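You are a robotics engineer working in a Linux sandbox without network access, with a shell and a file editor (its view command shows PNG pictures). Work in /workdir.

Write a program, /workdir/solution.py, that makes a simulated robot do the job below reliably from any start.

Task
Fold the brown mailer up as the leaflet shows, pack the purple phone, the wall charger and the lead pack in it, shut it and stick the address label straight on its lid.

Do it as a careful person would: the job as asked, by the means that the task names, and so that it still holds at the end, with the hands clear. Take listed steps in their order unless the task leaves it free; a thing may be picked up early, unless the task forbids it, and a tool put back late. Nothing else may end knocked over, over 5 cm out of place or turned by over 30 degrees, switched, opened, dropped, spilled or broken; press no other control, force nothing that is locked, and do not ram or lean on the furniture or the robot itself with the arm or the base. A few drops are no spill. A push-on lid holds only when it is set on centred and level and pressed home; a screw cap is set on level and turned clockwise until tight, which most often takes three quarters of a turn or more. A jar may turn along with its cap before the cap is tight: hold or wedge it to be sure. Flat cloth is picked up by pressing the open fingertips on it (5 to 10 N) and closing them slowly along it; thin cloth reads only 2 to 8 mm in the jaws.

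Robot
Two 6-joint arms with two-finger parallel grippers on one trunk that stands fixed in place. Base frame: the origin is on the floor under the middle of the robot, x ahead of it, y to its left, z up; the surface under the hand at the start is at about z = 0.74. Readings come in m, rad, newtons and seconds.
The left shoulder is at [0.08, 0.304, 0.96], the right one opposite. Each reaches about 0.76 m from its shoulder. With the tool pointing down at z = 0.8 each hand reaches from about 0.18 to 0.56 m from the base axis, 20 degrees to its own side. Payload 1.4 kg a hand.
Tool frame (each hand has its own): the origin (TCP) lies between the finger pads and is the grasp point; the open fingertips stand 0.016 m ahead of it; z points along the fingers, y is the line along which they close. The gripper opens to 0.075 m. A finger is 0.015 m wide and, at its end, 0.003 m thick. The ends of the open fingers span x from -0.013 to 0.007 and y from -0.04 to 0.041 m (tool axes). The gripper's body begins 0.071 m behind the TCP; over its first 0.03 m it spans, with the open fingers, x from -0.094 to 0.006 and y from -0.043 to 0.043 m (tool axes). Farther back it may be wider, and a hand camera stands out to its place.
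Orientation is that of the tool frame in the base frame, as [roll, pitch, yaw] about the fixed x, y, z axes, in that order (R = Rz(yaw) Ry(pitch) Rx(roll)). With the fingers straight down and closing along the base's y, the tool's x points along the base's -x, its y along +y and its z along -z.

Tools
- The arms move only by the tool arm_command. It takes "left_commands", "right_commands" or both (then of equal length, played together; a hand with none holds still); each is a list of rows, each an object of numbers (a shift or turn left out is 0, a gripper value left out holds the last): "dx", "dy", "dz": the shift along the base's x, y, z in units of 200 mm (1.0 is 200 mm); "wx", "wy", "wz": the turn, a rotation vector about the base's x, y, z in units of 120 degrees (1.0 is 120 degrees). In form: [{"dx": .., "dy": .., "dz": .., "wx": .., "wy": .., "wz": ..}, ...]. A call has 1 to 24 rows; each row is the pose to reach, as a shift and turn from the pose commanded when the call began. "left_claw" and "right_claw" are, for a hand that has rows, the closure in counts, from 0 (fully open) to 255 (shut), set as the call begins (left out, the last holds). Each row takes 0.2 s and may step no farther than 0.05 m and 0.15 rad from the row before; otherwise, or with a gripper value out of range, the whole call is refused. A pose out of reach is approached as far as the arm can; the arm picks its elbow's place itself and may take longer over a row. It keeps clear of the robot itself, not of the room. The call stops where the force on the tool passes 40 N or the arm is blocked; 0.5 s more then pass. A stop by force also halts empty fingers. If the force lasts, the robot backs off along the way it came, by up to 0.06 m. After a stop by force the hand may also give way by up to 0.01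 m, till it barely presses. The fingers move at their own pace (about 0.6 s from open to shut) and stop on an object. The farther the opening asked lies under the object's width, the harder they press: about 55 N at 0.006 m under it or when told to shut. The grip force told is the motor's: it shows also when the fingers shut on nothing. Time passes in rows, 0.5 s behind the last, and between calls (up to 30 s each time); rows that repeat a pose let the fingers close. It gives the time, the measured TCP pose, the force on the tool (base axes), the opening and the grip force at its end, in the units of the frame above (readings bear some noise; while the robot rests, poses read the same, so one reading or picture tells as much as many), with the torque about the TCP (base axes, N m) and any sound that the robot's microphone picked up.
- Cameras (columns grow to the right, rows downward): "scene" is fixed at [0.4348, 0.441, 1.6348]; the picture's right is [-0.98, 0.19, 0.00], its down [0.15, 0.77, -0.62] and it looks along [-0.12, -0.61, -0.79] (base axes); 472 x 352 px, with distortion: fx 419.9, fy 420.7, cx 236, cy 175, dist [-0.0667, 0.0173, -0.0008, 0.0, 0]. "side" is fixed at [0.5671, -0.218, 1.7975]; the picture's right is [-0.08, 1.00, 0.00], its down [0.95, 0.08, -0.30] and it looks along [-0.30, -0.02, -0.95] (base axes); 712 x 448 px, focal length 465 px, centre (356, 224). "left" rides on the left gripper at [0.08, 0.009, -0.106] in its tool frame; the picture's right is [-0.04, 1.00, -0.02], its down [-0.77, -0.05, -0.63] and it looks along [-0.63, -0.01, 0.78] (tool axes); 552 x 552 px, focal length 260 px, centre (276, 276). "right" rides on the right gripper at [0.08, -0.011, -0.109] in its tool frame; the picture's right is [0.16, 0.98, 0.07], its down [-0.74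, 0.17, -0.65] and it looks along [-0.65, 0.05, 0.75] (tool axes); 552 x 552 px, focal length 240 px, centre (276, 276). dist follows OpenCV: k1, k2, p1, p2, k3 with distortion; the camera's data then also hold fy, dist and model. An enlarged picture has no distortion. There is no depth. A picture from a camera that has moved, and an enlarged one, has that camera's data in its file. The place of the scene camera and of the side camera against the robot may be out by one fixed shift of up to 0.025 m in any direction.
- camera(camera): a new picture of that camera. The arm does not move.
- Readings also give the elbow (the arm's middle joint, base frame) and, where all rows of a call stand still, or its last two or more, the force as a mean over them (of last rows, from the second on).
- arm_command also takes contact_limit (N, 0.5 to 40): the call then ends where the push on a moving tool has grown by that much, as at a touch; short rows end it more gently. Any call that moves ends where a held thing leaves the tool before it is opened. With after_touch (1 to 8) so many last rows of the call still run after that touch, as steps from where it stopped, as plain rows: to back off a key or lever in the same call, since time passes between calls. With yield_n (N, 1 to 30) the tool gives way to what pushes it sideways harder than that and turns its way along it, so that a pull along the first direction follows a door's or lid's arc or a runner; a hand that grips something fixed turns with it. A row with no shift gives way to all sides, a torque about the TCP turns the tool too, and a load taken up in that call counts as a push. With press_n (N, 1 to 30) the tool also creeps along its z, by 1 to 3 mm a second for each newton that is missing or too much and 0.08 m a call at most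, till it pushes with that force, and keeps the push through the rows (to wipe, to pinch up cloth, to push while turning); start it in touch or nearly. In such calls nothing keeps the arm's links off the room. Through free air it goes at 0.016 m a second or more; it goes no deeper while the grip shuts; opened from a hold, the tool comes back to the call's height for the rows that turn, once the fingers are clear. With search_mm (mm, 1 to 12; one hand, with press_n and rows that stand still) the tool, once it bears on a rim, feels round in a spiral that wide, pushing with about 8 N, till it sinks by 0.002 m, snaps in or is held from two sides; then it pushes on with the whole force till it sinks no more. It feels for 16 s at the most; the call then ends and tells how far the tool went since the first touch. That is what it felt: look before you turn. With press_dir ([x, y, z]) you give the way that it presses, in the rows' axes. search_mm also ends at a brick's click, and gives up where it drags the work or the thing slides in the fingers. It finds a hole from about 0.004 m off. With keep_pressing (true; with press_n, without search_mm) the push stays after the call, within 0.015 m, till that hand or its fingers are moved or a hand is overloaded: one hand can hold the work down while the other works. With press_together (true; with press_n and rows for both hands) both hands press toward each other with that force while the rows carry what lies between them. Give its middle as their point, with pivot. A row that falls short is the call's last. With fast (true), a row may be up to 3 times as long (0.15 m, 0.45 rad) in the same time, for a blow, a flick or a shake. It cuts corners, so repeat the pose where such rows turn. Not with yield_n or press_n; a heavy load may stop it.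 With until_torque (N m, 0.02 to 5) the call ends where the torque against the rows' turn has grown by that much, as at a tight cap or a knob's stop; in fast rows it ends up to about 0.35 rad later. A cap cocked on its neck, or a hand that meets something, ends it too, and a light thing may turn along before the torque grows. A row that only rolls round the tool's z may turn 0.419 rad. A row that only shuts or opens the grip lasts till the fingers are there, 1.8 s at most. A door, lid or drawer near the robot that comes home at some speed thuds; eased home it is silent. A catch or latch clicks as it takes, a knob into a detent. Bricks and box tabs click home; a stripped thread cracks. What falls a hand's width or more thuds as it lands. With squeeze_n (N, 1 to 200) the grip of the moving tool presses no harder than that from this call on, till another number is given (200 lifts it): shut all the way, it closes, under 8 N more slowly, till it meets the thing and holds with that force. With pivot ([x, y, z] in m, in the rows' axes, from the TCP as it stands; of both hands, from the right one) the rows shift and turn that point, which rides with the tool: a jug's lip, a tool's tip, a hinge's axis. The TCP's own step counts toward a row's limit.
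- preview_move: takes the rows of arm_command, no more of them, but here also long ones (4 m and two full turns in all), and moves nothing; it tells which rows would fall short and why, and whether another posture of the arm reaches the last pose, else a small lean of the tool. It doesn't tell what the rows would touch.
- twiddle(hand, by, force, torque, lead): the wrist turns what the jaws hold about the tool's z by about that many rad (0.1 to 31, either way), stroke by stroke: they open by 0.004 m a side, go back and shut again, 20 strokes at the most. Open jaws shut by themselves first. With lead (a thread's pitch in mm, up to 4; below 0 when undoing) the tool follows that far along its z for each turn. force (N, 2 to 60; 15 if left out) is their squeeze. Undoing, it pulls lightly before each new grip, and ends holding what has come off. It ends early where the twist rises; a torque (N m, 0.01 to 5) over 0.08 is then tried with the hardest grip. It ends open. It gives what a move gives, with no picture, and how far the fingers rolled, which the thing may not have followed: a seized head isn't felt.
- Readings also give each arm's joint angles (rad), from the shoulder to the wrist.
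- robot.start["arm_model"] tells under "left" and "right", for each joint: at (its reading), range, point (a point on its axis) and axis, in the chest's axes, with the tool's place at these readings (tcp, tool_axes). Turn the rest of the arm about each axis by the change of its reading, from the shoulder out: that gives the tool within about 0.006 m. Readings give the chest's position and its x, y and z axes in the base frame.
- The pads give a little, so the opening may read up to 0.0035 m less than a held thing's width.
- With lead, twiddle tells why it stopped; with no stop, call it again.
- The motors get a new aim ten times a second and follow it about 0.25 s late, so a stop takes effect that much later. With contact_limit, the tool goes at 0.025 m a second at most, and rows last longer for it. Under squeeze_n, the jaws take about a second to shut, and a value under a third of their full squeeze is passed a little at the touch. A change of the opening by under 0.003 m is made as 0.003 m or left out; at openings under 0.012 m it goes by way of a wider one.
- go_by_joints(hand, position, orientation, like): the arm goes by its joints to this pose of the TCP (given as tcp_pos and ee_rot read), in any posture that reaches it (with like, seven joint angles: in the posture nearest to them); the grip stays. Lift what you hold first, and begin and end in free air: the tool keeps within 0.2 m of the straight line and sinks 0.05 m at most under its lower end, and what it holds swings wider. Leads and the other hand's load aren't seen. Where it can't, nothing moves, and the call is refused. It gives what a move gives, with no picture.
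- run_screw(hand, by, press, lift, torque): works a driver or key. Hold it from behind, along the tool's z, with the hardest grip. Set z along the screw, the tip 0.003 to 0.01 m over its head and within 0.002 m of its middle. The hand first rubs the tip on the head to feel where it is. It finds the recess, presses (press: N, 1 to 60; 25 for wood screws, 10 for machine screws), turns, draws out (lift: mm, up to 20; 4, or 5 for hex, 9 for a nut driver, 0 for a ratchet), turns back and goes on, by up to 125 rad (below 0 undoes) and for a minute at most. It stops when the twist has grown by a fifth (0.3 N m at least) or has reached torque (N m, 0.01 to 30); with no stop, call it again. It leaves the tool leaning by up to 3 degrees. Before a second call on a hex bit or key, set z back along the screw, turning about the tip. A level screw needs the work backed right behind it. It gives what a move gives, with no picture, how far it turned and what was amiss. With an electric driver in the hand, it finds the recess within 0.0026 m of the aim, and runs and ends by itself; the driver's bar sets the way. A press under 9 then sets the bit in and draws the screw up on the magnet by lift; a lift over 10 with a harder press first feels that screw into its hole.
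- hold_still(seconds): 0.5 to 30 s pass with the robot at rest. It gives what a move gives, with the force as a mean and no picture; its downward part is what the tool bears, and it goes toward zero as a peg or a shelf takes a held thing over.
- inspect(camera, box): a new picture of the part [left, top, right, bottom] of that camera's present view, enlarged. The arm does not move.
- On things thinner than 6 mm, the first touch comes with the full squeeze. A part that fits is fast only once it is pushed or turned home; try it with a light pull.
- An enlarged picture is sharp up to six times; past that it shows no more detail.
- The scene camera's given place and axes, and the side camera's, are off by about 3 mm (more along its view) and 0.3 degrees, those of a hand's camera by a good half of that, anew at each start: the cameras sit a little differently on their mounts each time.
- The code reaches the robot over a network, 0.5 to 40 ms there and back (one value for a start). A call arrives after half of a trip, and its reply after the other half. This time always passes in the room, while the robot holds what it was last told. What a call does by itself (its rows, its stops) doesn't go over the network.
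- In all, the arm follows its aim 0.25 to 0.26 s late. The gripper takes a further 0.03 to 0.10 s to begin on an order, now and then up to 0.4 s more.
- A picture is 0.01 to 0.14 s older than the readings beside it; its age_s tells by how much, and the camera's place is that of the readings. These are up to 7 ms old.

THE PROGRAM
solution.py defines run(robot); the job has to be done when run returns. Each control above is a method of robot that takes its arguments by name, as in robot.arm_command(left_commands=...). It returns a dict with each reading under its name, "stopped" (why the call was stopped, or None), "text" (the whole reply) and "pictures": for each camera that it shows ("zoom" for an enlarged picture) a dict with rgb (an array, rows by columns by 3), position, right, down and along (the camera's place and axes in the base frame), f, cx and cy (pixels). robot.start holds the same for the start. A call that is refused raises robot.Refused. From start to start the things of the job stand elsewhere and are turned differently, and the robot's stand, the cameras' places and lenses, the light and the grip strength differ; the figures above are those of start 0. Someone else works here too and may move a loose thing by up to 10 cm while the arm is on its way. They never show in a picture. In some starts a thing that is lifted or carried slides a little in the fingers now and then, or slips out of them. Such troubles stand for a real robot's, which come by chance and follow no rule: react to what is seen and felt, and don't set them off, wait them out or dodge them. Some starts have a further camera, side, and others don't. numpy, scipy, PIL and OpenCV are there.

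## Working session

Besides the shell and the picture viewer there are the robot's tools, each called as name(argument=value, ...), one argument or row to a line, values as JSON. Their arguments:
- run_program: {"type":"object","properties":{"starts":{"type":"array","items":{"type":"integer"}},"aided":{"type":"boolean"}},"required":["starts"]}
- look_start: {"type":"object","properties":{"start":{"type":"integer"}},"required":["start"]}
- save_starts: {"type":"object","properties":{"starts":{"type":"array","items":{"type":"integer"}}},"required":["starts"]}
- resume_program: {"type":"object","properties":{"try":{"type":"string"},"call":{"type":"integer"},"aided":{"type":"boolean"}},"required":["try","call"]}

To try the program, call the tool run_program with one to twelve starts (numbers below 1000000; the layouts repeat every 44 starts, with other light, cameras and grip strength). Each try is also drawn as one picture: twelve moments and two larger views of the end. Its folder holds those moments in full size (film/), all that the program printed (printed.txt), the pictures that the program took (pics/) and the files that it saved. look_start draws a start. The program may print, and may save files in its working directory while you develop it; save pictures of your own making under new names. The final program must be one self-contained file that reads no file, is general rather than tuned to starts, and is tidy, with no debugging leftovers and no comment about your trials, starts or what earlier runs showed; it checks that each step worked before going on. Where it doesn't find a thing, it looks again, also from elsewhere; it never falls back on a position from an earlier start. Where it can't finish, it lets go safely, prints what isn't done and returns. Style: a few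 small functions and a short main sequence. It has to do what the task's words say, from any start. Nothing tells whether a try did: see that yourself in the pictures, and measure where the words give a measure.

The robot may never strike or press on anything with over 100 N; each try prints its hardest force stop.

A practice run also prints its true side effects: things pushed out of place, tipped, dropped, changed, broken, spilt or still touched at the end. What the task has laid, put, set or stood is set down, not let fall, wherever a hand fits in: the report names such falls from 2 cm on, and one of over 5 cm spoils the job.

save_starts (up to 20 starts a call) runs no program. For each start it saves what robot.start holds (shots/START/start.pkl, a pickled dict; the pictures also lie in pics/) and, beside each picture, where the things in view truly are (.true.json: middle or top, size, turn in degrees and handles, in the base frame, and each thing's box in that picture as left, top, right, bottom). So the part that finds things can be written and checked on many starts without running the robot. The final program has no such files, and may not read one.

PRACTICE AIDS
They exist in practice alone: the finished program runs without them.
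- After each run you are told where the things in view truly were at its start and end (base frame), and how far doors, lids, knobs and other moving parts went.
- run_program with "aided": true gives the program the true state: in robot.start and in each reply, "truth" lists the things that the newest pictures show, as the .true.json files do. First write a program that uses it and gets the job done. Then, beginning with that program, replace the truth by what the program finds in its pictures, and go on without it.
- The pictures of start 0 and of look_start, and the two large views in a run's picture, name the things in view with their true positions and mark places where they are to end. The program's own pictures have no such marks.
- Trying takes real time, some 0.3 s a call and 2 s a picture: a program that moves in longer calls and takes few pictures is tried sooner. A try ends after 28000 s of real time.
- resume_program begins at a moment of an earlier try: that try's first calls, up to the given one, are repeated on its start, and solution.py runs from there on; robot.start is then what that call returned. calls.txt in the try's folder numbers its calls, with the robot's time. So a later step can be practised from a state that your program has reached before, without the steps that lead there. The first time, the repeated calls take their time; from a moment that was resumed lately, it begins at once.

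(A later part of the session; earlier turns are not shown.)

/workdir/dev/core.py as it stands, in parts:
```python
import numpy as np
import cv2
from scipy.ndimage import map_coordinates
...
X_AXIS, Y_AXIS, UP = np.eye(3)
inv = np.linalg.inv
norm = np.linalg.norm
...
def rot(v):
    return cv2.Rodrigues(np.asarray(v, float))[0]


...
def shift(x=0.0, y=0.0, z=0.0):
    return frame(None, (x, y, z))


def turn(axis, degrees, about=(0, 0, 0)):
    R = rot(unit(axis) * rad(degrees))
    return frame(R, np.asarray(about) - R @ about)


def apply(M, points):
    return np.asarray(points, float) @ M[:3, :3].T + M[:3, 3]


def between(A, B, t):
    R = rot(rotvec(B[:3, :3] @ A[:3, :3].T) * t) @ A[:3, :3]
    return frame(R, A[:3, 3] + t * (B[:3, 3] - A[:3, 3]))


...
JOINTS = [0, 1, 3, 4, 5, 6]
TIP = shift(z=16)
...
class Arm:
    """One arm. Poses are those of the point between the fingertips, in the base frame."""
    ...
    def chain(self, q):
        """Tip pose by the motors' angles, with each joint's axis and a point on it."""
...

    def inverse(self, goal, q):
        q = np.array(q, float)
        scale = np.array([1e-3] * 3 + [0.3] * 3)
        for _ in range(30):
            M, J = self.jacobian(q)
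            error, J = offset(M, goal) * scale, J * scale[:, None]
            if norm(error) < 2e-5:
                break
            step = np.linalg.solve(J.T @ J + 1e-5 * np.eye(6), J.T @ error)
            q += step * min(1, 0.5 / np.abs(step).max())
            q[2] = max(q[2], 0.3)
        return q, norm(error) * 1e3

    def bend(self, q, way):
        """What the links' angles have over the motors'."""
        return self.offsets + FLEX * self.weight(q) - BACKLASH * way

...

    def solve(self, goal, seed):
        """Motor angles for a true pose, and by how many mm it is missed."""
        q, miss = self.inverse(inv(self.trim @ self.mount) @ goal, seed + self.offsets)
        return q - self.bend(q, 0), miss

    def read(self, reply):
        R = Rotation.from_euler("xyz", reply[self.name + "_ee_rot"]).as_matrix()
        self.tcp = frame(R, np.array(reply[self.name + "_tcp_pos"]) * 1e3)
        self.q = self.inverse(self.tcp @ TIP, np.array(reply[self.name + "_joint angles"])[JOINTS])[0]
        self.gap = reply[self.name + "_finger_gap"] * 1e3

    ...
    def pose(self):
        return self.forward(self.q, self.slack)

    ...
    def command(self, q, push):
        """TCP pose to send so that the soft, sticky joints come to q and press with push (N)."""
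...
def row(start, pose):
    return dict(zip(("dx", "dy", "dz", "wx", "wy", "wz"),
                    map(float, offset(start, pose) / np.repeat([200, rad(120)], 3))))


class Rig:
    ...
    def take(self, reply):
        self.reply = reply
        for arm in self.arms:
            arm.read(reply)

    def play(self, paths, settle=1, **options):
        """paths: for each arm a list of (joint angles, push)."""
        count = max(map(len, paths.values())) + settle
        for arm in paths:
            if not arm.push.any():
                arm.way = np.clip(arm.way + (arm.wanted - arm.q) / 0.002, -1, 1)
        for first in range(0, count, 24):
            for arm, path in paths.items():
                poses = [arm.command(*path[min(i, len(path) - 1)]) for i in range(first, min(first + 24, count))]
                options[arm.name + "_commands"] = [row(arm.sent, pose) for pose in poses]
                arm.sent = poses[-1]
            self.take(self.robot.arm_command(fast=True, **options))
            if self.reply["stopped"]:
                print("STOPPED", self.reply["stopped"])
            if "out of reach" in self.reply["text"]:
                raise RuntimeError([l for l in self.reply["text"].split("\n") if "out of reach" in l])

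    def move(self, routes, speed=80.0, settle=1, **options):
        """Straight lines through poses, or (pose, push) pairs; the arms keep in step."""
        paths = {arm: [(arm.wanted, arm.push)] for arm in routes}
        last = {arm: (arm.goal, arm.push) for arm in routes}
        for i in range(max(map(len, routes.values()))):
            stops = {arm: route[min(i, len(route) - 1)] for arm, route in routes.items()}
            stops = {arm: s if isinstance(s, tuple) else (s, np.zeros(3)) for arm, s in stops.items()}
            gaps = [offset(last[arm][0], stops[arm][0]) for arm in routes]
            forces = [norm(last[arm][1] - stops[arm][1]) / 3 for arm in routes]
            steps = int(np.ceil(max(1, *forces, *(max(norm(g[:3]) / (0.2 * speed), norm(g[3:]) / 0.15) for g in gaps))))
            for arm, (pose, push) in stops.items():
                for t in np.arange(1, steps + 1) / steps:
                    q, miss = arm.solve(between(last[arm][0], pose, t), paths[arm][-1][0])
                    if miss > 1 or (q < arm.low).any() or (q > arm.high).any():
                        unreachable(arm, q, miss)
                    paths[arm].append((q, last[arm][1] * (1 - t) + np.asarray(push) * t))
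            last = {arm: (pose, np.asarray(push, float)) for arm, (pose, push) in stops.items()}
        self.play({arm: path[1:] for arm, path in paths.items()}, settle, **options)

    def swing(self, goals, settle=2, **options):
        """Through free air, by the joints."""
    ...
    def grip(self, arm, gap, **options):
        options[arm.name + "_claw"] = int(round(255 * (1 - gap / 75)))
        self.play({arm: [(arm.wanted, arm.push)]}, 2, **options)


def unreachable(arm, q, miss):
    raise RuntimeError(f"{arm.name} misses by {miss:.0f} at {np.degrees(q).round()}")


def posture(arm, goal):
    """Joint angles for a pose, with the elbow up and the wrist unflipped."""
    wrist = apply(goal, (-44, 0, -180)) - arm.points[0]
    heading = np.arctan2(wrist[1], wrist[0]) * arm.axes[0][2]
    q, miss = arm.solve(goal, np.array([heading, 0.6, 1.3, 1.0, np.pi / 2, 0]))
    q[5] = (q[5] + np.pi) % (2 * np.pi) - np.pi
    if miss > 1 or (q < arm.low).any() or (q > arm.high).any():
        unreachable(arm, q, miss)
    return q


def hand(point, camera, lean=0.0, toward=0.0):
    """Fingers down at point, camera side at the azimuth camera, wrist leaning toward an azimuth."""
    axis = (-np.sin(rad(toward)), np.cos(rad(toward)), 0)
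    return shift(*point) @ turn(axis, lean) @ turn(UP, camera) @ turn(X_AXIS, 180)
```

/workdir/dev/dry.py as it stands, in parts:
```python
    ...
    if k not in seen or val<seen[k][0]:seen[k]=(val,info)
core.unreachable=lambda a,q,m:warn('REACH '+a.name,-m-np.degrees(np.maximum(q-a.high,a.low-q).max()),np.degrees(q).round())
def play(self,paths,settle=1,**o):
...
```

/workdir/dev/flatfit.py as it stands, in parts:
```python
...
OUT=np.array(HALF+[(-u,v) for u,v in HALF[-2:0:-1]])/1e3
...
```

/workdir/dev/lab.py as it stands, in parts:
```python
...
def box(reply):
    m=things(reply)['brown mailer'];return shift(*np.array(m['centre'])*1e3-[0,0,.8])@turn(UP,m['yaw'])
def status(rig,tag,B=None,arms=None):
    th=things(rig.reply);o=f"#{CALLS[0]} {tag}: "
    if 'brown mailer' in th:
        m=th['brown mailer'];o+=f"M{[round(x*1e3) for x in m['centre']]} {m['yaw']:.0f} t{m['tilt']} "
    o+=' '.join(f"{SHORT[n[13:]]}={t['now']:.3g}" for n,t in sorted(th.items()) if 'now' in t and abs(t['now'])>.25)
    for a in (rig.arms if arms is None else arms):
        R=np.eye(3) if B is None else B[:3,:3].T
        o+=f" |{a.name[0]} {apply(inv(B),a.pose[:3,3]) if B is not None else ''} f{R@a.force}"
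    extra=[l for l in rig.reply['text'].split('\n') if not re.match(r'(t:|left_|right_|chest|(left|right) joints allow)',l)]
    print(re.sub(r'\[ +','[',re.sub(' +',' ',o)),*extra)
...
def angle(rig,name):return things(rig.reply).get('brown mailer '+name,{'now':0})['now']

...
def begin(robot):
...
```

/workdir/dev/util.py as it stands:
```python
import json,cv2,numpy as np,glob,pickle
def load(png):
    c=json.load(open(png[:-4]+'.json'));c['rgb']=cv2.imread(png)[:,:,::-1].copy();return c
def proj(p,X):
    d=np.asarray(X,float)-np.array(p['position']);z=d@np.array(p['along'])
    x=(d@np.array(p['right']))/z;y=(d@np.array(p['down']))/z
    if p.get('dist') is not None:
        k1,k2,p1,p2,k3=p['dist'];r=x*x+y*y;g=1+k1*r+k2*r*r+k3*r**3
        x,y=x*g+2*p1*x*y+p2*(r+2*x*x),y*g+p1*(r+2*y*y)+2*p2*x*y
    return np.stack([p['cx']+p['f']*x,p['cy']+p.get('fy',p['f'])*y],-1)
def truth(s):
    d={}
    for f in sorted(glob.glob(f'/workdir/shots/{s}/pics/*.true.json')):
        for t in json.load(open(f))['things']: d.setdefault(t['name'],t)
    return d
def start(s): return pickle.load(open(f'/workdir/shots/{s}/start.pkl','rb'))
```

```bash
cd /workdir && python3 - <<'E'
import re
s=open('dev/core.py').read()
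old=s[s.index("        for first in range(0, count, 24):"):s.index("    def move(self")]
new='''        first = 0
        while first < count:
            rows = range(first, min(first + 24, count))
            for arm, path in paths.items():
                poses = [arm.command(*path[min(i, len(path) - 1)]) for i in rows]
                options[arm.name + "_commands"] = [row(arm.sent, pose) for pose in poses]
                arm.sent = poses[-1]
            self.take(self.robot.arm_command(fast=True, **options))
            first = rows.stop
            if "now the measured one" in self.reply["text"]:
                for arm in paths:
                    arm.sent = arm.tcp
            stop = self.reply["stopped"]
            if stop and "left the tool" in stop:
                print("LEFT", stop[:32])
                first = rows.start + int(re.search(r"row (\\d+)", stop).group(1)) - 1
            elif stop:
                raise RuntimeError(stop)
            if "out of reach" in self.reply["text"]:
                raise RuntimeError([l for l in self.reply["text"].split("\\n") if "out of reach" in l])

'''
s=s.replace(old,new).replace("import numpy as np\n","import re\n\nimport numpy as np\n",1)
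open('dev/core.py','w').write(s)
import pickle
d=pickle.load(open('runs/024_start4/state.pkl','rb'))
for k,v in d.items():
    if v[0]==22:print(v[2].keys());print(v[2]['text'])
E
cat runs/020_start4/solution.py; python3 dev/dry.py 023_start4:14
```

```text
dict_keys(['stopped', 'text', 't', 'left_tcp_pos', 'left_ee_rot', 'left_contact_force', 'left_moment', 'left_finger_gap', 'left_grasp_force', 'left_joint angles', 'left_elbow', 'right_tcp_pos', 'right_ee_rot', 'right_contact_force', 'right_moment', 'right_finger_gap', 'right_grasp_force', 'right_joint angles', 'right_elbow', "right joints allow a turn about the tool's z of", 'chest position', 'chest axes', 'stopped in row 2 (right hand)', 'truth'])
t: 32.0
left_tcp_pos: [0.3011, 0.5502, 0.9565]
left_ee_rot: [3.129, 0.003, -3.131]
left_contact_force: [-0.1, 0.0, 1.0]
left_moment: [-0.02, -0.01, -0.03]
left_finger_gap: 0.075
left_grasp_force: 0.0
left_joint angles: [-0.719, 0.408, 0.0, 1.424, 1.299, 1.578, -0.709]
left_elbow: [0.154, 0.382, 1.2021]
right_tcp_pos: [0.3012, -0.034, 0.7892]
right_ee_rot: [-3.119, 0.017, -1.882]
right_contact_force: [0.3, -0.8, 2.0]
right_moment: [-0.12, -0.23, -0.01]
right_finger_gap: 0.0138
right_grasp_force: 10.8
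right_joint angles: [0.885, 0.663, 0.0, 1.726, 0.728, 1.585, -0.375]
right_elbow: [0.176, -0.1592, 1.1681]
right joints allow a turn about the tool's z of: [2.443, -1.745]
chest position: [-0.0001, 0.0001, 0.96]
chest axes: [[1.0, 0.0, 0.0], [0.0, 1.0, 0.0], [0.0, 0.0, 1.0]]
stopped in row 2 (right hand): the held thing left the tool; the commanded pose is now the measured one
import sys;sys.path.insert(0,'/workdir/dev')
from lab import *
def run(robot):
    rig,robot,L,R=begin(robot);B=box(rig.reply)
    def S(tag,arms=(R,)): status(rig,tag,B,arms)
    G=lambda z,a=0,g=75:B@turn(-X_AXIS,a,(0,-48,0))@hand((60,-49-g/2,z),0,-1,90)
    rig.swing({R:G(40)},right_claw=0);robot.camera(camera='right')
    rig.move({R:[G(8)]})
    rig.move({R:[G(0),(G(-1),(0,0,-16))]},speed=20);rig.grip(R,64)
    rig.move({R:[(G(-1,a),(0,0,-16)) for a in(10,20,30)]},speed=20);S(f'roll')
    rig.grip(R,75)
    rig.move({R:[G(0,15),G(10,15),G(30)]});B=box(rig.reply);S('raised')
    E=B@shift(45,-56,0);F=lambda v,w:E[:3,:3]@np.array([0,v,w])
    def f(a,r=61.6,lean=-15,dz=0):return E@shift(0,-r*np.cos(rad(a))-1.5,r*np.sin(rad(a))+dz+2)@turn(-X_AXIS,lean)@hand((0,0,0),0,22,0)
    H=lambda z:B@hand((-75,12,z),180,33,180)
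    rig.swing({L:H(40),R:f(0,72,-15,30)},left_claw=0,right_claw=255)
    rig.move({L:[H(10)],R:[f(0,70,-15,8)]})
    rig.move({L:[H(3),(H(3),(0,0,-20))],R:[f(0,70)]},speed=20);S('down',(L,R))
    N=3
    for A in((0,),(5,10),(20,),(30,)):
        rig.move({R:[(f(a,58),F(N*np.cos(rad(a)),-N*np.sin(rad(a)))) for a in A]},speed=20);S(f'lift {A}')
    rig.move({R:[f(45,50,0)]},speed=30);S('in')
    for a in(60,75,90,75,60,45,30,45,60,75,90,105):
        rig.move({R:[f(a,50,-5)]},speed=30,settle=2);S(f'fold {a}')
    robot.camera(camera='right')
    rig.move({R:[f(a,50,-5) for a in(80,60,40)]},speed=40);S('off')
    H=lambda z:B@hand((-20,40,z),-90,55,180)
    rig.move({L:[shift(z=30)@L.goal]});rig.move({L:[H(20),H(3),(H(3),(0,0,-15))]},left_claw=255)
    for A in((60,90,120),(135,),(150,),(165,),(180,)):
        rig.move({R:[f(a,52,0) for a in A]},speed=30,settle=2);S(f'fold {A}')
    rig.move({R:[(R.goal,(0,0,-10))]});S('press')
    for A in((165,),(150,),(130,),(110,),(90,),(60,)):
        rig.move({R:[f(a,52,0) for a in A]},speed=30,settle=2);S(f'back {A}')
start 4 t 71.7
```

```bash
cd /workdir && cat > solution.py <<'E'
import sys;sys.path.insert(0,'/workdir/dev')
from lab import *
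def run(robot):
    rig,robot,L,R=begin(robot);B=box(rig.reply);dry=vars(robot.r).get('dry')
    def S(tag,arms=(R,)): status(rig,tag,B,arms)
    h=10
    for g in(56,50,44,38,32,26,20,14,0):
        a=np.arctan2(h,g);z=min(35,62*np.sin(a)-h);rig.move({R:[(B@hand((60,-56-62*np.cos(a)+g/2,z),0),(0,0,-np.interp(g,[0,14,40],[0,5,9])))]},right_claw=int(255*(1-g/75)),speed=150)
    S('closed')
    if angle(rig,'front wall')<60 and not dry:return
    W=lambda a,z=45:B@turn(-X_AXIS,a-90,(0,-56,1))@hand((60,-56,z),0)
    for t in(0,4,10,30):
        if t:rig.take(robot.hold_still(seconds=t));S(f'held {t}',())
        rig.move({R:[B@hand((60,-75,25),0)]},right_claw=0,settle=3);S('off',());B=box(rig.reply)
        if t<30:rig.move({R:[W(90,30)]},right_claw=255,settle=3);B=box(rig.reply)
    F=lambda v,w:B[:3,:3]@np.array([0,v,w])
    P=lambda v,z:B@hand((45,-56+v,z),0,22,0)
    H=lambda z:B@hand((25,40,z),-90,55,180)
    rig.move({R:[shift(z=40)@R.goal,P(-70,60)]});rig.swing({L:H(60)},left_claw=255);rig.grip(R,0)
    rig.move({L:[H(20),H(3),(H(3),(0,0,-22))],R:[P(-60,30)]})
    for v,z,fv,fz in((-25,33,2,0),(-3,40,5,0),(20,38,5,-3),(38,24,4,-6),(46,12,2,-9),(48,4,0,-12),(48,3,0,-20)):
        rig.move({R:[(P(v,z),F(fv,fz))]},speed=30,settle=2);S(f'fold {v,z}')
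    for t in(0,30):
        if t:
            rig.move({R:[P(-30,45),(P(20,38),F(2,-1)),(P(38,24),F(3,-4)),(P(48,3),F(0,-20))]},speed=40);rig.take(robot.hold_still(seconds=t));S('held')
        rig.move({R:[P(46,12),P(38,24),P(20,38),P(-3,45),P(-30,45)]},speed=60,settle=2);S(f'back')
E
python3 dev/dry.py 023_start4:14
```

```text
start 4 t 78.8
```

resume_program(
  try="023_start4",
  call=14,
  aided=true,
)

```text
start 4: the program ran to its end; ended at 157 s after 35 calls; force stops 0; side effects: mailer is still touched; mailer left front ear is still touched; picture: runs/025_start4/film.png
truly, at the start (base frame, m): brown mailer middle [0.408, -0.012, 0.743], turned -110.0 degrees; purple phone middle [0.622, 0.203, 0.75], turned -127.0 degrees; brown mailer inside top [0.412, -0.013, 0.744], turned -110.0 degrees; wall charger middle [0.33, 0.228, 0.75], turned -94.0 degrees; lead pack middle [0.555, 0.292, 0.75], turned -172.0 degrees; address label middle [0.488, -0.35, 0.817], turned -110.0 degrees; blue phone plug middle [0.396, -0.473, 0.746], turned -95.0 degrees; blue usb plug middle [0.391, -0.528, 0.747], turned -95.0 degrees; blue lead middle [0.286, -0.491, 0.744]; black banana plug middle [0.388, -0.586, 0.748], turned -95.0 degrees; black lead middle [0.275, -0.604, 0.744]; black banana plug middle [0.383, -0.642, 0.748], turned -95.0 degrees; label feeder middle [0.526, -0.364, 0.78], turned -110.0 degrees; red banana plug middle [0.378, -0.701, 0.748], turned -95.0 degrees; brown mailer right inner wall middle [0.344, -0.189, 0.743], turned to 0.0 degrees (shut 90.0, open 0.0); brown mailer right wall top middle [0.355, -0.158, 0.743], turned to 0.0 degrees (shut 90.0, open 0.0)
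truly, at the end (base frame, m): brown mailer middle [0.43, -0.02, 0.743], turned -106.0 degrees; purple phone middle [0.622, 0.203, 0.75], turned -127.0 degrees; brown mailer inside top [0.434, -0.021, 0.744], turned -106.0 degrees; wall charger middle [0.33, 0.228, 0.75], turned -94.0 degrees; lead pack middle [0.555, 0.292, 0.75], turned -172.0 degrees; address label middle [0.488, -0.35, 0.817], turned -110.0 degrees; brown mailer back wall middle [0.514, -0.044, 0.743], turned to 0.0 degrees (shut 90.0, open 0.0); brown mailer right front ear middle [0.338, -0.103, 0.776], turned to -47.2 degrees (shut 90.0, open 0.0); brown mailer front wall middle [0.384, -0.007, 0.773], turned to 104.4 degrees (shut 90.0, open 0.0); brown mailer right back ear middle [0.481, -0.153, 0.744], turned to 1.2 degrees (shut 90.0, open 0.0); brown mailer right outer wall middle [0.397, -0.138, 0.743], turned to 0.0 degrees (shut 90.0, open 0.0); brown mailer left back ear middle [0.544, 0.065, 0.743], turned to 0.1 degrees (shut 90.0, open 0.0); brown mailer lid middle [0.596, -0.068, 0.743], turned to 0.0 degrees (shut 90.0, open 0.0); brown mailer left outer wall middle [0.464, 0.097, 0.743], turned to 0.0 degrees (shut 90.0, open 0.0); brown mailer right wall top middle [0.387, -0.17, 0.743], turned to 0.0 degrees (shut 90.0, open 0.0); brown mailer left front ear middle [0.396, 0.099, 0.776], turned to -47.1 degrees (shut 90.0, open 0.0)
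truly, parts that move: brown mailer right inner wall turns from 90 (shut) to 0 (open) degrees: 0 at the start, 0 to 0 on the way, 0 at the end; brown mailer right wall top turns from 90 (shut) to 0 (open) degrees: 0 at the start, 0 to 0.1 on the way, 0 at the end; brown mailer right front ear turns from 90 (shut) to 0 (open) degrees: 0 at the start, -82 to 0 on the way, -47.2 at the end; brown mailer front wall turns from 90 (shut) to 0 (open) degrees: 14.6 at the start, 14.6 to 165.9 on the way, 104.4 at the end; brown mailer right outer wall turns from 90 (shut) to 0 (open) degrees: 0 at the start, 0 to 1.2 on the way, 0 at the end; brown mailer left front ear turns from 90 (shut) to 0 (open) degrees: 0 at the start, -82 to 0 on the way, -47.1 at the end; brown mailer right back ear turns from 90 (shut) to 0 (open) degrees: 0 at the start, 0 to 1.3 on the way, 1.2 at the end; brown mailer back wall turns from 90 (shut) to 0 (open) degrees: -0 at the start, -0 to 0.6 on the way, 0 at the end
```

```bash
cd /workdir && ./last
```

```text
## /workdir/runs/025_start4
resumed 024_start4 15 1.14
LEFT stopped in row 2 (right hand): t
#25 closed: [413, -5, 743] -110 F=88.3 |r [52.3 -52.8 42.5] f[0.5 -0.1 -3.8]
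#26 off: [424, -10, 743] -109 F=41.9
#28 held 4: [423, 0, 744] -109 t1 F=90.4 rbe=1.3 ro=1.1
#29 off: [426, -4, 743] -108 F=50.7 lo=0.5 rbe=1.3 ro=0.6
#31 held 10: [428, -12, 743] -109 F=88.8 lo=0.3 rbe=1.3 ro=0.6
#32 off: [427, -13, 743] -108 F=50.7 lo=0.3 rbe=1.3 ro=0.6
#34 held 30: [427, -19, 744] -108 t1 B=0.6 F=88.9 lo=0.3 rbe=1.3 ro=0.6
#35 off: [430, -20, 743] -108 F=50.7 rbe=1.3 ro=0.3
#40 fold (-25, 33): [430, -20, 743] -108 F=74.5 rbe=1.3 ro=0.3 |r [41.3 -78.1 40.6] f[-1.8 2.5 -6. ]
#41 fold (-3, 40): [430, -20, 743] -108 F=95.7 lfe=-2.3 rbe=1.3 ro=0.3 |r [41.3 -54. 42.8] f[0.2 4. 0.1]
#42 fold (20, 38): [430, -20, 743] -107 F=97.1 lfe=-3.5 rbe=1.3 ro=0.3 |r [42.2 -52.4 42.2] f[-0.3 7.6 -6. ]
#43 fold (38, 24): [430, -20, 743] -106 F=146 lfe=-15.7 rbe=1.2 rfe=-15.7 |r [44.9 -18.6 24.4] f[-0.1 4. -6.7]
#44 fold (46, 12): [430, -20, 743] -106 F=155 lfe=-41.8 rbe=1.2 rfe=-41.8 |r [44.7 -16.2 18. ] f[-1.1 3.1 -12.2]
#45 fold (48, 4): [430, -20, 743] -106 F=164 lfe=-74.9 rbe=1.2 rfe=-74.9 |r [44.4 -15.1 11.3] f[-1. 1.2 -14.8]
#46 fold (48, 3): [430, -20, 743] -106 F=165 lfe=-79.6 rbe=1.2 rfe=-79.6 |r [46.8 -14.5 8.9] f[-1.1 1.1 -22.4]
#47 back: [430, -20, 743] -106 F=102 lfe=-42 rbe=1.2 rfe=-42.1 |r [44.8 -86. 43.8] f[0.2 -0.2 1.1]
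#49 held: [430, -20, 743] -106 F=166 lfe=-82 rbe=1.2 rfe=-82 |r [46.5 -9.1 9.8] f[-1. 0.1 -22.2]
#50 back: [430, -20, 743] -106 F=104 lfe=-47.1 rbe=1.2 rfe=-47.2 |r [43.8 -89. 45.2] f[0.3 0.2 0.6]
```

```bash
cd /workdir
cat > dev/layouts.py <<'E'
import sys;sys.path.insert(0,'/workdir/dev')
import util,cv2,numpy as np
from flatfit import OUT
S=4.5;W,H=240,170
ims=[]
for st in range(44):
    s=util.start(st);t=util.truth(st);z=t['brown mailer']['centre'][2]
    j,i=np.meshgrid(np.arange(W),np.arange(H));X=np.stack([(830-i*S)/1e3,(450-j*S)/1e3,0*i+z],-1)
    p=s['pictures']['scene'];u=util.proj(p,X).astype(np.float32);im=cv2.remap(p['rgb'][:,:,::-1],u[...,0],u[...,1],cv2.INTER_LINEAR)
    px=lambda x,y:(int((450-y)/S),int((830-x)/S))
    P=np.array([px(330+v,-70-u) for u,v in OUT*1e3]);cv2.polylines(im,[P],True,(0,255,255),1)
    cv2.putText(im,str(st),(2,165),0,.5,(0,0,255),2);ims.append(im)
ims+=[0*ims[0]]*4
cv2.imwrite('/tmp/m.png',np.vstack([np.hstack(ims[k*6:k*6+6]) for k in range(8)]))
E
python3 dev/layouts.py
```

```text
(no output)
```

View /tmp/m.png

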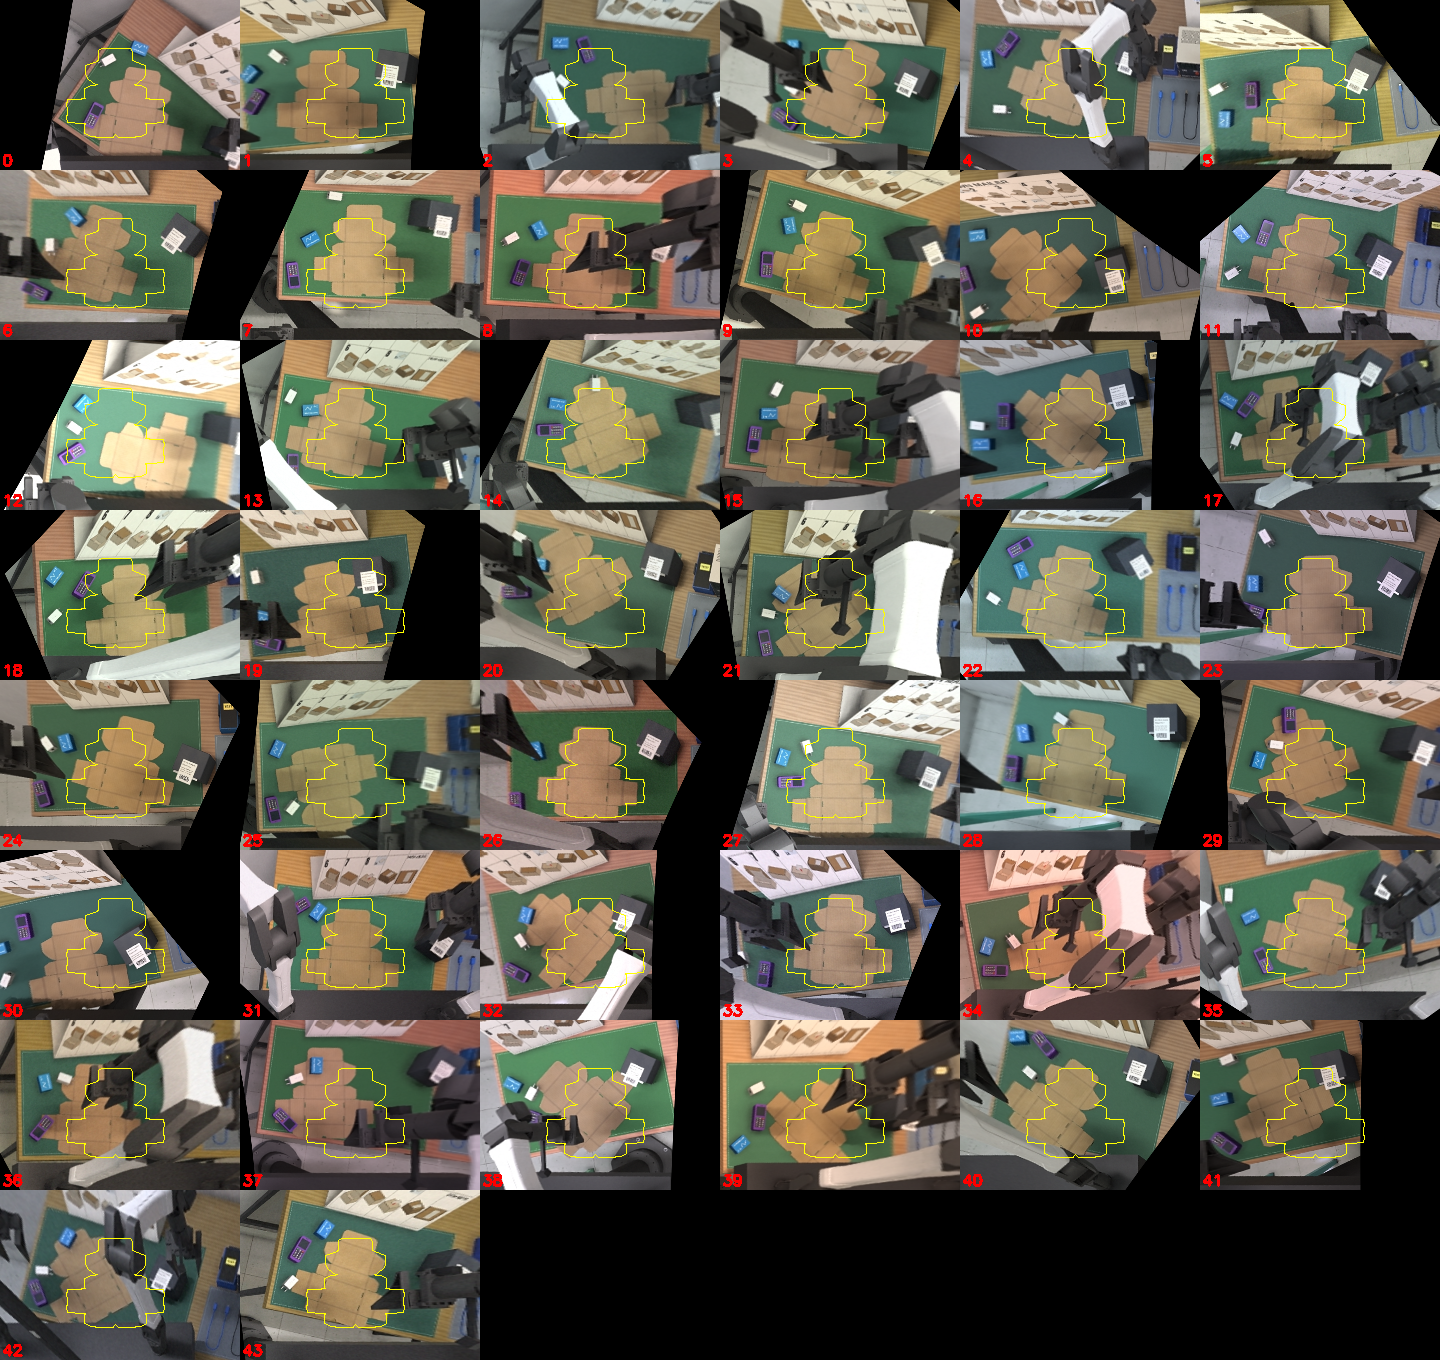

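```bash
cd /workdir
cat > dev/mailer.py <<'E'
from core import *

# ---------------------------------------------------------------- the mailer
# Flat-blank coordinates: x to the right, y toward the lid, z up from the table.

MID = 0.8
HINGES = {"front": ("base", -X_AXIS, (0, -56)), "back": ("base", X_AXIS, (0, 56)),
          "lid": ("back", X_AXIS, (0, 118)), "tuck": ("lid", X_AXIS, (0, 227.7))}
for _name, _parent, _x in (("front ear", "front", 88.4), ("back ear", "back", 88.4), ("wing", "lid", 82.4),
                           ("outer", "base", 90.7), ("top", "outer", 152.8), ("inner", "top", 157.5)):
    for _side in (1, -1):
        HINGES[_name, _side] = ((_parent, _side) if (_parent, _side) in HINGES else _parent, -_side * Y_AXIS, (_side * _x, 0))


def fold(panel, degrees):
    _, axis, point = HINGES[panel]
    return turn(axis, degrees, (*point, MID))


def folded(panel, angles):
    """Where a panel's flat coordinates go when the hinges stand at these angles."""
    if panel == "base":
        return np.eye(4)
    return folded(HINGES[panel][0], angles) @ fold(panel, angles.get(panel, 0))


def pinch(x, y, toward, camera):
    """A hand that lies in the blank's plane, with the card between its fingers."""
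    return hand((x, y, MID), toward + camera, 90, toward)
E
cat > dev/steps.py <<'E'
from lab import *
from mailer import *
def down(n):return (0,0,-n)
def front(rig,S):
    L,R=rig.arms;B=box(rig.reply)
    G=lambda z,a=0:B@turn(-X_AXIS,a,(0,-48,0))@hand((-50,-49-37.5,z),180,-1,90)
    rig.swing({L:G(40)},left_claw=0);rig.robot.camera(camera='left')
    rig.move({L:[G(8)]})
    rig.move({L:[G(0),(G(-1),down(16))]},speed=20);rig.grip(L,64)
    rig.move({L:[(G(-1,a),down(16)) for a in(10,20,30,43)]},speed=25,settle=8);S('roll',L)
    rig.grip(L,75)
    rig.move({L:[(G(-1,a),down(8)) for a in(30,15,0)]});S('back',L)
    P=lambda v,z,f:(B@hand((-50,v,z),180),down(f))
    for g,v,z,f in((45,-93,2,9),(28,-97,10,9),(14,-90,26,6),(0,-70,40,3)):
        rig.move({L:[P(v,z,f)]},left_claw=int(255*(1-g/75)),speed=150);S('close',L)
    B=box(rig.reply)
    W=lambda a:(B@fold('front',a)@pinch(-50,-56-42,-90,-90),down(6))
    rig.move({L:[W(90)]},left_claw=200);rig.grip(L,0);S('deep',L);B=box(rig.reply)
    rig.move({L:[W(a) for a in(105,120,137)]},settle=10);S('over',L)
    rig.move({L:[W(a) for a in(120,105,88)]});S('up',L)
def back(rig,S):
    L,R=rig.arms;B=box(rig.reply);H=inv(B)@L.goal
    T=lambda r:B@turn(-Y_AXIS,r,(-90,0,0))
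    E=lambda r,w,e,out=0:T(r)@fold('back',w)@fold(('back ear',1),e)@pinch(108,88,25,-90)@shift(z=-out)
    rig.move({L:[(T(r)@H,down(8)) for r in(0,18,35)]});S('rolled',L)
    rig.swing({R:E(35,0,10,70)},right_claw=0);rig.robot.camera(camera='right')
    rig.move({R:[E(35,0,10)]});rig.grip(R,0);S('pinched',R)
    for r,w,e in((18,15,40),(0,35,70),(0,65,85),(0,90,90)):
        rig.move({L:[(T(r)@H,down(8))],R:[(E(r,w,e),down(3))]},speed=50);S(f'lift{r,w,e}',L,R)
E
cat > solution.py <<'E'
import sys;sys.path.insert(0,'/workdir/dev')
from steps import *
def run(robot):
    rig,robot,L,R=begin(robot);dry=vars(robot.r).get('dry')
    def S(tag,*arms): status(rig,tag,box(rig.reply),arms)
    front(rig,S)
    if angle(rig,'front wall')<70 and not dry:return
    back(rig,S)
E
python3 dev/dry.py 4 8 11
```

```text
start 4 t 46.7
  REACH left (6, 10) -1172 [ 39. 163.  17. 558.  76. -76.]
  TABLE left (6, 10) -313 j4
  BEAM left (6, 10) 18 upper
  TABLE left (6, 11) -313 j4
  BEAM left (6, 11) 18 upper
  REACH left (6, 12) -8570 [  40.   22.  126. 8313.   78.  -72.]
  TABLE left (6, 12) -324 f2
  BEAM left (6, 12) 0 j4
  REACH left (6, 15) -8238 [  45.   38.   96. 8326.   88.  -66.]
  REACH left (6, 18) -8240 [  44.   40.   92. 8328.   88.  -67.]
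  REACH left (6, 19) -10015 [  37.   28.  114. 9761.   76.  -79.]
  TABLE left (6, 19) -293 j4
  BEAM left (6, 19) 18 upper
  REACH left (6, 20) -10890 [   39.   157.    17. 10271.    79.   -74.]
  TABLE left (6, 20) -295 j4
  BEAM left (6, 20) 17 upper
  REACH left (8, 25) -10397 [   44.    38.    95. 10485.    89.   -66.]
  REACH right (8, 26) -9 [-0. 68. 31. 97. 40.  0.]
  REACH right (8, 27) -3 [ 1. 65. 38. 91. 40.  2.]
  REACH left (8, 29) -10397 [   44.    38.    95. 10485.    89.   -66.]
  HANDS (8, 29) 1 ('rail', 'rail')
  ARMS (8, 29) 10 ('j5', 'j5')
  TABLE right (8, 29) -1 cam
start 8 t 55.3
  ARMS (6, 7) 4 ('j5', 'f1')
  HANDS (6, 7) 5 ('j5', 'f1')
  HANDS (6, 8) 8 ('j5', 'f1')
  ARMS (6, 8) 7 ('j5', 'f1')
  ARMS (6, 9) 11 ('j5', 'f1')
  REACH left (6, 10) -1 [ 40.  65.  65.  89.  65. -64.]
  HANDS (6, 10) 1 ('j4', 'f1')
  ARMS (6, 10) 1 ('j4', 'f1')
  HANDS (6, 11) 2 ('j4', 'f1')
  ARMS (6, 11) 37 ('fore', 'f1')
  HANDS (6, 12) 1 ('j4', 'f1')
  ARMS (6, 12) 1 ('j4', 'f1')
  ARMS (6, 15) 0 ('j5', 'f1')
  HANDS (6, 15) 1 ('j5', 'f1')
  HANDS (6, 18) 1 ('j5', 'f1')
  ARMS (6, 18) 1 ('j5', 'f1')
  REACH left (6, 19) -988 [ 35. 148.  17. 543.  66. -69.]
  HANDS (6, 19) 1 ('j5', 'f1')
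  ARMS (6, 19) 1 ('j4', 'f1')
  TABLE left (6, 19) -257 j4
  BEAM left (6, 19) 21 upper
  REACH left (6, 20) -7770 [  38.  178.   17. 7055.   69.  -62.]
  TABLE left (6, 20) -330 j4
  BEAM left (6, 20) 19 upper
  HANDS (6, 20) 1 ('fore', 'f1')
  ARMS (6, 20) 1 ('j4', 'f1')
  REACH left (8, 25) -7153 [  50.   30.  109. 7241.   90.  -46.]
  HANDS (8, 25) 1 ('j5', 'f1')
  ARMS (8, 25) 26 ('j4', 'f1')
  REACH right (8, 26) -784 [  8. 116.  17. 514.  43.  -7.]
  TABLE right (8, 26) -137 f2
  REACH right (8, 27) -2465 [ 190.  331.   54. 1635.  139.  174.]
  TABLE right (8, 27) -408 cam
  BEAM right (8, 27) 0 fore
  REACH left (8, 29) -7153 [  50.   30.  109. 7241.   90.  -46.]
  REACH right (8, 29) -1591 [ 235.  210.  137. 1679.   39.  217.]
  BEAM right (8, 29) 0 fore
  HANDS (8, 29) 1 ('rail', 'rail')
  TABLE right (8, 29) -38 upper
start 11 t 44.9
  ARMS (6, 7) 17 ('j5', 'f1')
  HANDS (6, 7) 9 ('j5', 'f1')
  ARMS (6, 8) 21 ('j5', 'f1')
  ARMS (6, 9) 24 ('j5', 'f1')
  REACH left (6, 10) -3 [ 41.  67.  59.  91.  71. -70.]
  HANDS (6, 10) 1 ('j4', 'f1')
  ARMS (6, 10) 13 ('j4', 'f1')
  HANDS (6, 12) 1 ('j4', 'f1')
  ARMS (6, 12) 1 ('j4', 'f1')
  ARMS (6, 15) 8 ('j5', 'f1')
  HANDS (6, 15) 3 ('j5', 'f1')
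  HANDS (6, 18) 1 ('j5', 'f1')
  ARMS (6, 18) 7 ('j5', 'f1')
  REACH left (6, 19) -1179 [ 38. 166.  17. 560.  72. -74.]
  HANDS (6, 19) 2 ('j4', 'f1')
  ARMS (6, 19) 2 ('j4', 'f1')
  TABLE left (6, 19) -317 j4
  BEAM left (6, 19) 19 upper
  REACH left (6, 20) -7240 [ 219.  346.   17. 6384.  105.  112.]
  TABLE left (6, 20) -330 f2
  BEAM left (6, 20) 0 motor
  HANDS (6, 20) 1 ('f2', 'rail')
  REACH left (8, 25) -6233 [ 229.  241.   98. 6321.   89.  125.]
  BEAM left (8, 25) 0 fore
  REACH right (8, 26) -5 [ 4. 62. 44. 93. 39.  2.]
  REACH right (8, 27) -1 [ 5. 60. 49. 89. 38.  4.]
  REACH left (8, 29) -6233 [ 229.  241.   98. 6321.   89.  125.]
  BEAM left (8, 29) 0 f1
  HANDS (8, 29) 1 ('rail', 'rail')
  TABLE right (8, 29) -1 cam
```

```bash
cd /workdir/dev && python3 - <<'E'
from lab import *
np.set_printoptions(precision=3)
for st,n in((4,'left'),(9,'right')):
    a=Arm(util.start(st),n)
    M,ax,p=a.chain(np.array([0,0,0,0,np.pi/2,0]));print(np.c_[ax,p.round(1)]);print(M[:3])
print(a.low,a.high)
E
```

```text
[[   0.     0.    -1.    59.9  300.1  919.1]
 [  -0.     1.     0.    80.   300.1  960. ]
 [  -0.     1.    -0.    79.9  300.1 1223.9]
 [  -0.     1.    -0.    19.8  300.1 1469. ]
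 [  -1.    -0.    -0.   -19.6  300.1 1543. ]
 [  -0.     0.    -1.    19.8  300.1 1578.3]]
[[   1.      -0.       0.      63.86 ]
 [   0.       1.      -0.     300.078]
 [  -0.       0.       1.    1725.292]]
[[   0.     0.     1.    60.  -300.1  919.1]
 [   0.     1.     0.    79.9 -300.1  960. ]
 [   0.     1.    -0.    80.  -300.  1224. ]
 [   0.     1.    -0.    19.9 -300.1 1469.1]
 [   1.    -0.     0.   -19.6 -300.1 1543.1]
 [  -0.     0.     1.    19.9 -300.1 1578.4]]
[[   1.      -0.      -0.      63.913]
 [   0.       1.       0.    -300.092]
 [   0.      -0.       1.    1725.447]]
[-2.583 -1.536  0.035 -1.536  0.035 -2.059] [3.019 2.059 3.054 1.536 3.107 2.059]
```

```bash
cd /workdir/dev && python3 - <<'E'
s=open('core.py').read()
old=s[s.index("    def inverse(self"):s.index("    def bend(self")]
new='''    def inverse(self, pose):
        """Joint angles for a tip pose, with the elbow up, and by how many mm it is out of reach."""
        wrist = apply(pose, (-44, 0, -182.3)) - (60, -300.1 * self.side, 960)
        heading = np.arctan2(wrist[1], wrist[0])
        axes = rot(-heading * UP) @ pose[:3, :3]
        pitch, swivel = np.arctan2(axes[0, 2], axes[2, 2]) % (2 * np.pi), -np.arcsin(axes[1, 2])
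        roll = (rot(pitch * Y_AXIS) @ rot(swivel * X_AXIS)).T @ axes[:, 0]
        out, up = norm(wrist[:2]) - 20 - 74 * np.sin(pitch), wrist[2] - 74 * np.cos(pitch)
        span = min(np.hypot(out, up), 510)
        elbow = np.arccos((span ** 2 - 264 ** 2 - 252.3 ** 2) / (2 * 264 * 252.3))
        shoulder = np.arctan2(out, up) - np.arctan2(252.3 * np.sin(elbow), 264 + 252.3 * np.cos(elbow))
        elbow += 0.2404
        q = (self.side * heading, shoulder, elbow, pitch - shoulder - elbow,
             np.pi / 2 + self.side * swivel, self.side * np.arctan2(roll[1], roll[0]))
        return np.array(q), np.hypot(out, up) - 510

'''
s=s.replace(old,new)
s=s.replace('''    def solve(self, goal, seed):
        """Motor angles for a true pose, and by how many mm it is missed."""
        q, miss = self.inverse(inv(self.trim @ self.mount) @ goal, seed + self.offsets)
        return q - self.bend(q, 0), miss''','''    def solve(self, goal):
        """Motor angles for a true pose, and about how many mm there are to spare."""
        q, miss = self.inverse(inv(self.trim @ self.mount) @ goal)
        q = q - self.bend(q, 0)
        return q, min(-miss, 200 * np.minimum(q - self.low, self.high - q).min())''')
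s=s.replace('self.inverse(self.tcp @ TIP, np.array(reply[self.name + "_joint angles"])[JOINTS])[0]','self.inverse(self.tcp @ TIP)[0]')
s=s.replace('''                    q, miss = arm.solve(between(last[arm][0], pose, t), paths[arm][-1][0])
                    if miss > 1 or (q < arm.low).any() or (q > arm.high).any():
                        unreachable(arm, q, miss)
''','''                    q = posture(arm, between(last[arm][0], pose, t))
''')
old=s[s.index('    """Joint angles for a pose, with the elbow up and the wrist'):s.index("def hand(")]
s=s.replace(old,'''    q, spare = arm.solve(goal)
    if spare < 0:
        unreachable(arm, q, -spare)
    return q


''')
open('core.py','w').write(s)
d=open('dry.py').read().replace("-m-np.degrees(np.maximum(q-a.high,a.low-q).max())","-m");open('dry.py','w').write(d)
E
cat > reach.py <<'E'
from lab import *
from mailer import *
_s=util.start(4);AL,AR=Arm(_s,'left'),Arm(_s,'right')
PTS=np.array([(-94,45,-90),(-94,-45,-90),(8,45,-90),(8,-45,-90),(84,0,-126),(-44,0,-130),(-44,0,-200),(0,0,0)]);RADS=np.array([7,7,7,7,25,30,35,5])
def spare(a,M):
    q,miss=a.inverse(M);P=apply(M,PTS)
    b=(np.hypot(np.maximum(P[:,0]-145,0),np.maximum(np.abs(P[:,2]-820)-30,0))-RADS).min()-30
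    m=np.r_[200*np.minimum(q-a.low,a.high-q)-8,-miss-8,b];i=m.argmin();return m[i],'123456rb'[i]
def rmap(title,*sets,yaws=(-90,)):
    """sets: (arm, poses in box frame). rows x 420..300, cols y 120..-120"""
    print(title)
    for x in(420,390,360,330,300):
        o=f'{x} '
        for a,poses in sets:
            for yaw in yaws:
                for y in range(120,-121,-30):
                    m,k=min(spare(a,shift(x,y,740)@turn(UP,yaw)@P) for P in poses);o+='#' if m>0 else k if m>-15 else '.'
                o+=' '
            o+='| '
        print(o)
E
python3 - <<'E'
import sys;sys.path.insert(0,'/workdir/dev')
from reach import *
for a in(AL,AR):
    q=np.array([.5,.6,1.3,.7,.6,-1]);print((a.inverse(a.chain(q)[0])[0]-q)*1e3)
G=lambda a,u,l:turn(-X_AXIS,a,(0,-48,0))@hand((u,-86,0),180,l,180)
for a in(30,43):rmap(f'roll {a}: u=-50 lean 0,15,30; u=50 lean 0',*[(AL,[G(0,u,l),G(a,u,l)]) for u,l in((-50,0),(-50,15),(-50,30),(50,0))])
for a in(125,137):rmap(f'over {a} lean 0,20,40,55',*[(AL,[fold('front',k)@pinch(-50,-98,-90-l,-90) for k in(90,a)]) for l in(0,20,40,55)])
E
```

```text
[ 0.  -0.5  1.2 -0.7  0.1  0.1]
[ 0.3 -0.5  1.  -1.1  0.1  0.6]
roll 30: u=-50 lean 0,15,30; u=50 lean 0
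420 #####4... | ########. | ######### | ##....... | 
390 ######4.. | ######### | ######### | ###4..... | 
360 ########. | ######### | ######### | ####4.... | 
330 ########r | ######### | ######### | #####r... | 
300 bbbbbbbbb | bbbbbbbbb | bbbbbbbbb | bbbbbb... | 
roll 43: u=-50 lean 0,15,30; u=50 lean 0
420 ......... | 4444..... | ########r | ......... | 
390 #44...... | ######... | ######### | ......... | 
360 ####4.... | ########4 | ######### | 4........ | 
330 #####4... | ######### | ######### | ##4...... | 
300 bbbbbbb4. | bbbbbbbbb | bbbbbbbbb | bbbb..... | 
over 125 lean 0,20,40,55
420 ......... | ###44.... | ######### | ######### | 
390 #4....... | #######r. | ######### | ######### | 
360 ####..... | ########r | ######### | ######### | 
330 #####4... | ######### | ######### | ######### | 
300 #######.. | ######### | ######### | ######### | 
over 137 lean 0,20,40,55
420 ......... | ......... | ......... | .4####### | 
390 ......... | ......... | 44######r | ######### | 
360 ......... | 4444..... | ######### | ######### | 
330 4........ | ######4.. | ######### | ######### | 
300 ##44..... | ######### | ######### | ######### | 
```

```bash
cd /workdir/dev && python3 - <<'E'
from reach import *
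T=lambda r,p=0:turn(X_AXIS,p,(0,-56,0))@turn(-Y_AXIS,r,(-90,0,0))
E=lambda r,w,e,t,c,p=0:T(r,p)@fold('back',w)@fold(('back ear',1),e)@pinch(108,88,t,c)
rmap('pinch r35 e10 t=25,10,0,-15',*[(AR,[E(35,0,10,t,-90)@shift(z=-k) for k in(0,50)]) for t in(25,10,0,-15)])
rmap('hold w90 e90 t=25 cam down; 45 down; 45 up; 60 up',*[(AR,[E(0,90,90,t,c)]) for t,c in((25,-90),(45,-90),(45,90),(60,90))])
rmap('over w130 e0 t=25,35 cam down; e-15 25,10',*[(AR,[E(0,w,e,t,c) for w in(90,130)]) for e,t,c in((0,25,-90),(0,35,-90),(-15,25,-90),(-15,10,-90))])
E
```

```text
pinch r35 e10 t=25,10,0,-15
420 ......... | ......... | ######### | ######### | 
390 ......... | ..rrr.... | ######### | ######### | 
360 ......... | #######4. | ######### | ######### | 
330 ......... | ######### | ######### | ######### | 
300 ......... | ######### | ######### | ######### | 
hold w90 e90 t=25 cam down; 45 down; 45 up; 60 up
420 ######### | ######### | ......... | ......... | 
390 ######### | ######### | ......... | ......... | 
360 ######### | ######### | ......... | ......... | 
330 ########4 | ######### | ......... | ......... | 
300 bbbbbbbb. | bbbbbbbbb | ......... | 66....... | 
over w130 e0 t=25,35 cam down; e-15 25,10
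420 ########. | ######### | #####6... | ###...... | 
390 ########. | ######### | #####6... | ###...... | 
360 ########. | ######### | #####6... | ###...... | 
330 ########. | ######### | #####6... | ###...... | 
300 4...###.. | ########6 | ######... | ###6..... | 
```

```bash
cd /workdir
cat > dev/steps.py <<'E'
from lab import *
from mailer import *
def down(n):return (0,0,-n)
def claw(g):return int(255*(1-g/75))
def rest(a,z=960):return hand((300,-330*a.side,z),180)
def front(rig,S):
    L,R=rig.arms;B=box(rig.reply)
    G=lambda z,a=0:B@turn(-X_AXIS,a,(0,-48,0))@hand((-45,-49-37.5,z+2),180,28,180)
    rig.swing({L:G(40),R:rest(R)},left_claw=0);rig.robot.camera(camera='left')
    rig.move({L:[G(8)]})
    rig.move({L:[G(0),(G(-1),down(16))]},speed=20);S('down',L);rig.grip(L,64)
    rig.move({L:[(G(-1,a),down(16)) for a in(10,20,30,43)]},speed=25,settle=8);S('roll',L)
    rig.grip(L,75)
    rig.move({L:[(G(-1,a),down(8)) for a in(30,15,0)]});S('back',L)
    P=lambda v,z,f:(B@hand((-45,v,z),180,28,180),down(f))
    for g,v,z,f in((45,-93,2,9),(28,-97,10,9),(14,-90,26,6),(0,-70,40,3)):
        rig.move({L:[P(v,z,f)]},left_claw=claw(g),speed=150);S('close',L)
    B=box(rig.reply)
    if not S.ok('front wall',60):return
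    W=lambda a:(B@fold('front',a)@pinch(-45,-56-40,-140,-90),down(6))
    rig.grip(L,13);rig.move({L:[W(90)[0]]});rig.grip(L,0);S('deep',L)
    rig.move({L:[W(a) for a in(105,120,137)]},settle=10);S('over',L)
    rig.move({L:[W(a) for a in(120,105,85)]});rig.move({L:[W(85)[0]]},left_claw=claw(40));S('up',L)
E
cat > solution.py <<'E'
import sys;sys.path.insert(0,'/workdir/dev')
from steps import *
def run(robot):
    rig,robot,L,R=begin(robot);dry=vars(robot.r).get('dry')
    def S(tag,*arms): status(rig,tag,box(rig.reply),arms)
    S.ok=lambda n,a:dry or angle(rig,n)>a
    front(rig,S)
E
sed -i "s/abs(t\['now'\])>.25/abs(t['now'])>2.5/" dev/lab.py
python3 dev/dry.py 4 8 11
```

```text
start 4 t 29.9
  REACH left (7, 12) -64 [ 29.  81.  31. 106.  54. -82.]
  REACH left (7, 14) -23 [ 30.  72.  47.  95.  55. -82.]
  REACH left (7, 22) -75 [ 22.  85.  31. 109.  37. -89.]
  REACH left (7, 23) -33 [ 22.  76.  43.  97.  37. -88.]
start 8 t 29.1
start 11 t 29.3
  REACH left (7, 22) 0 [ 21.  70.  61.  88.  34. -82.]
```

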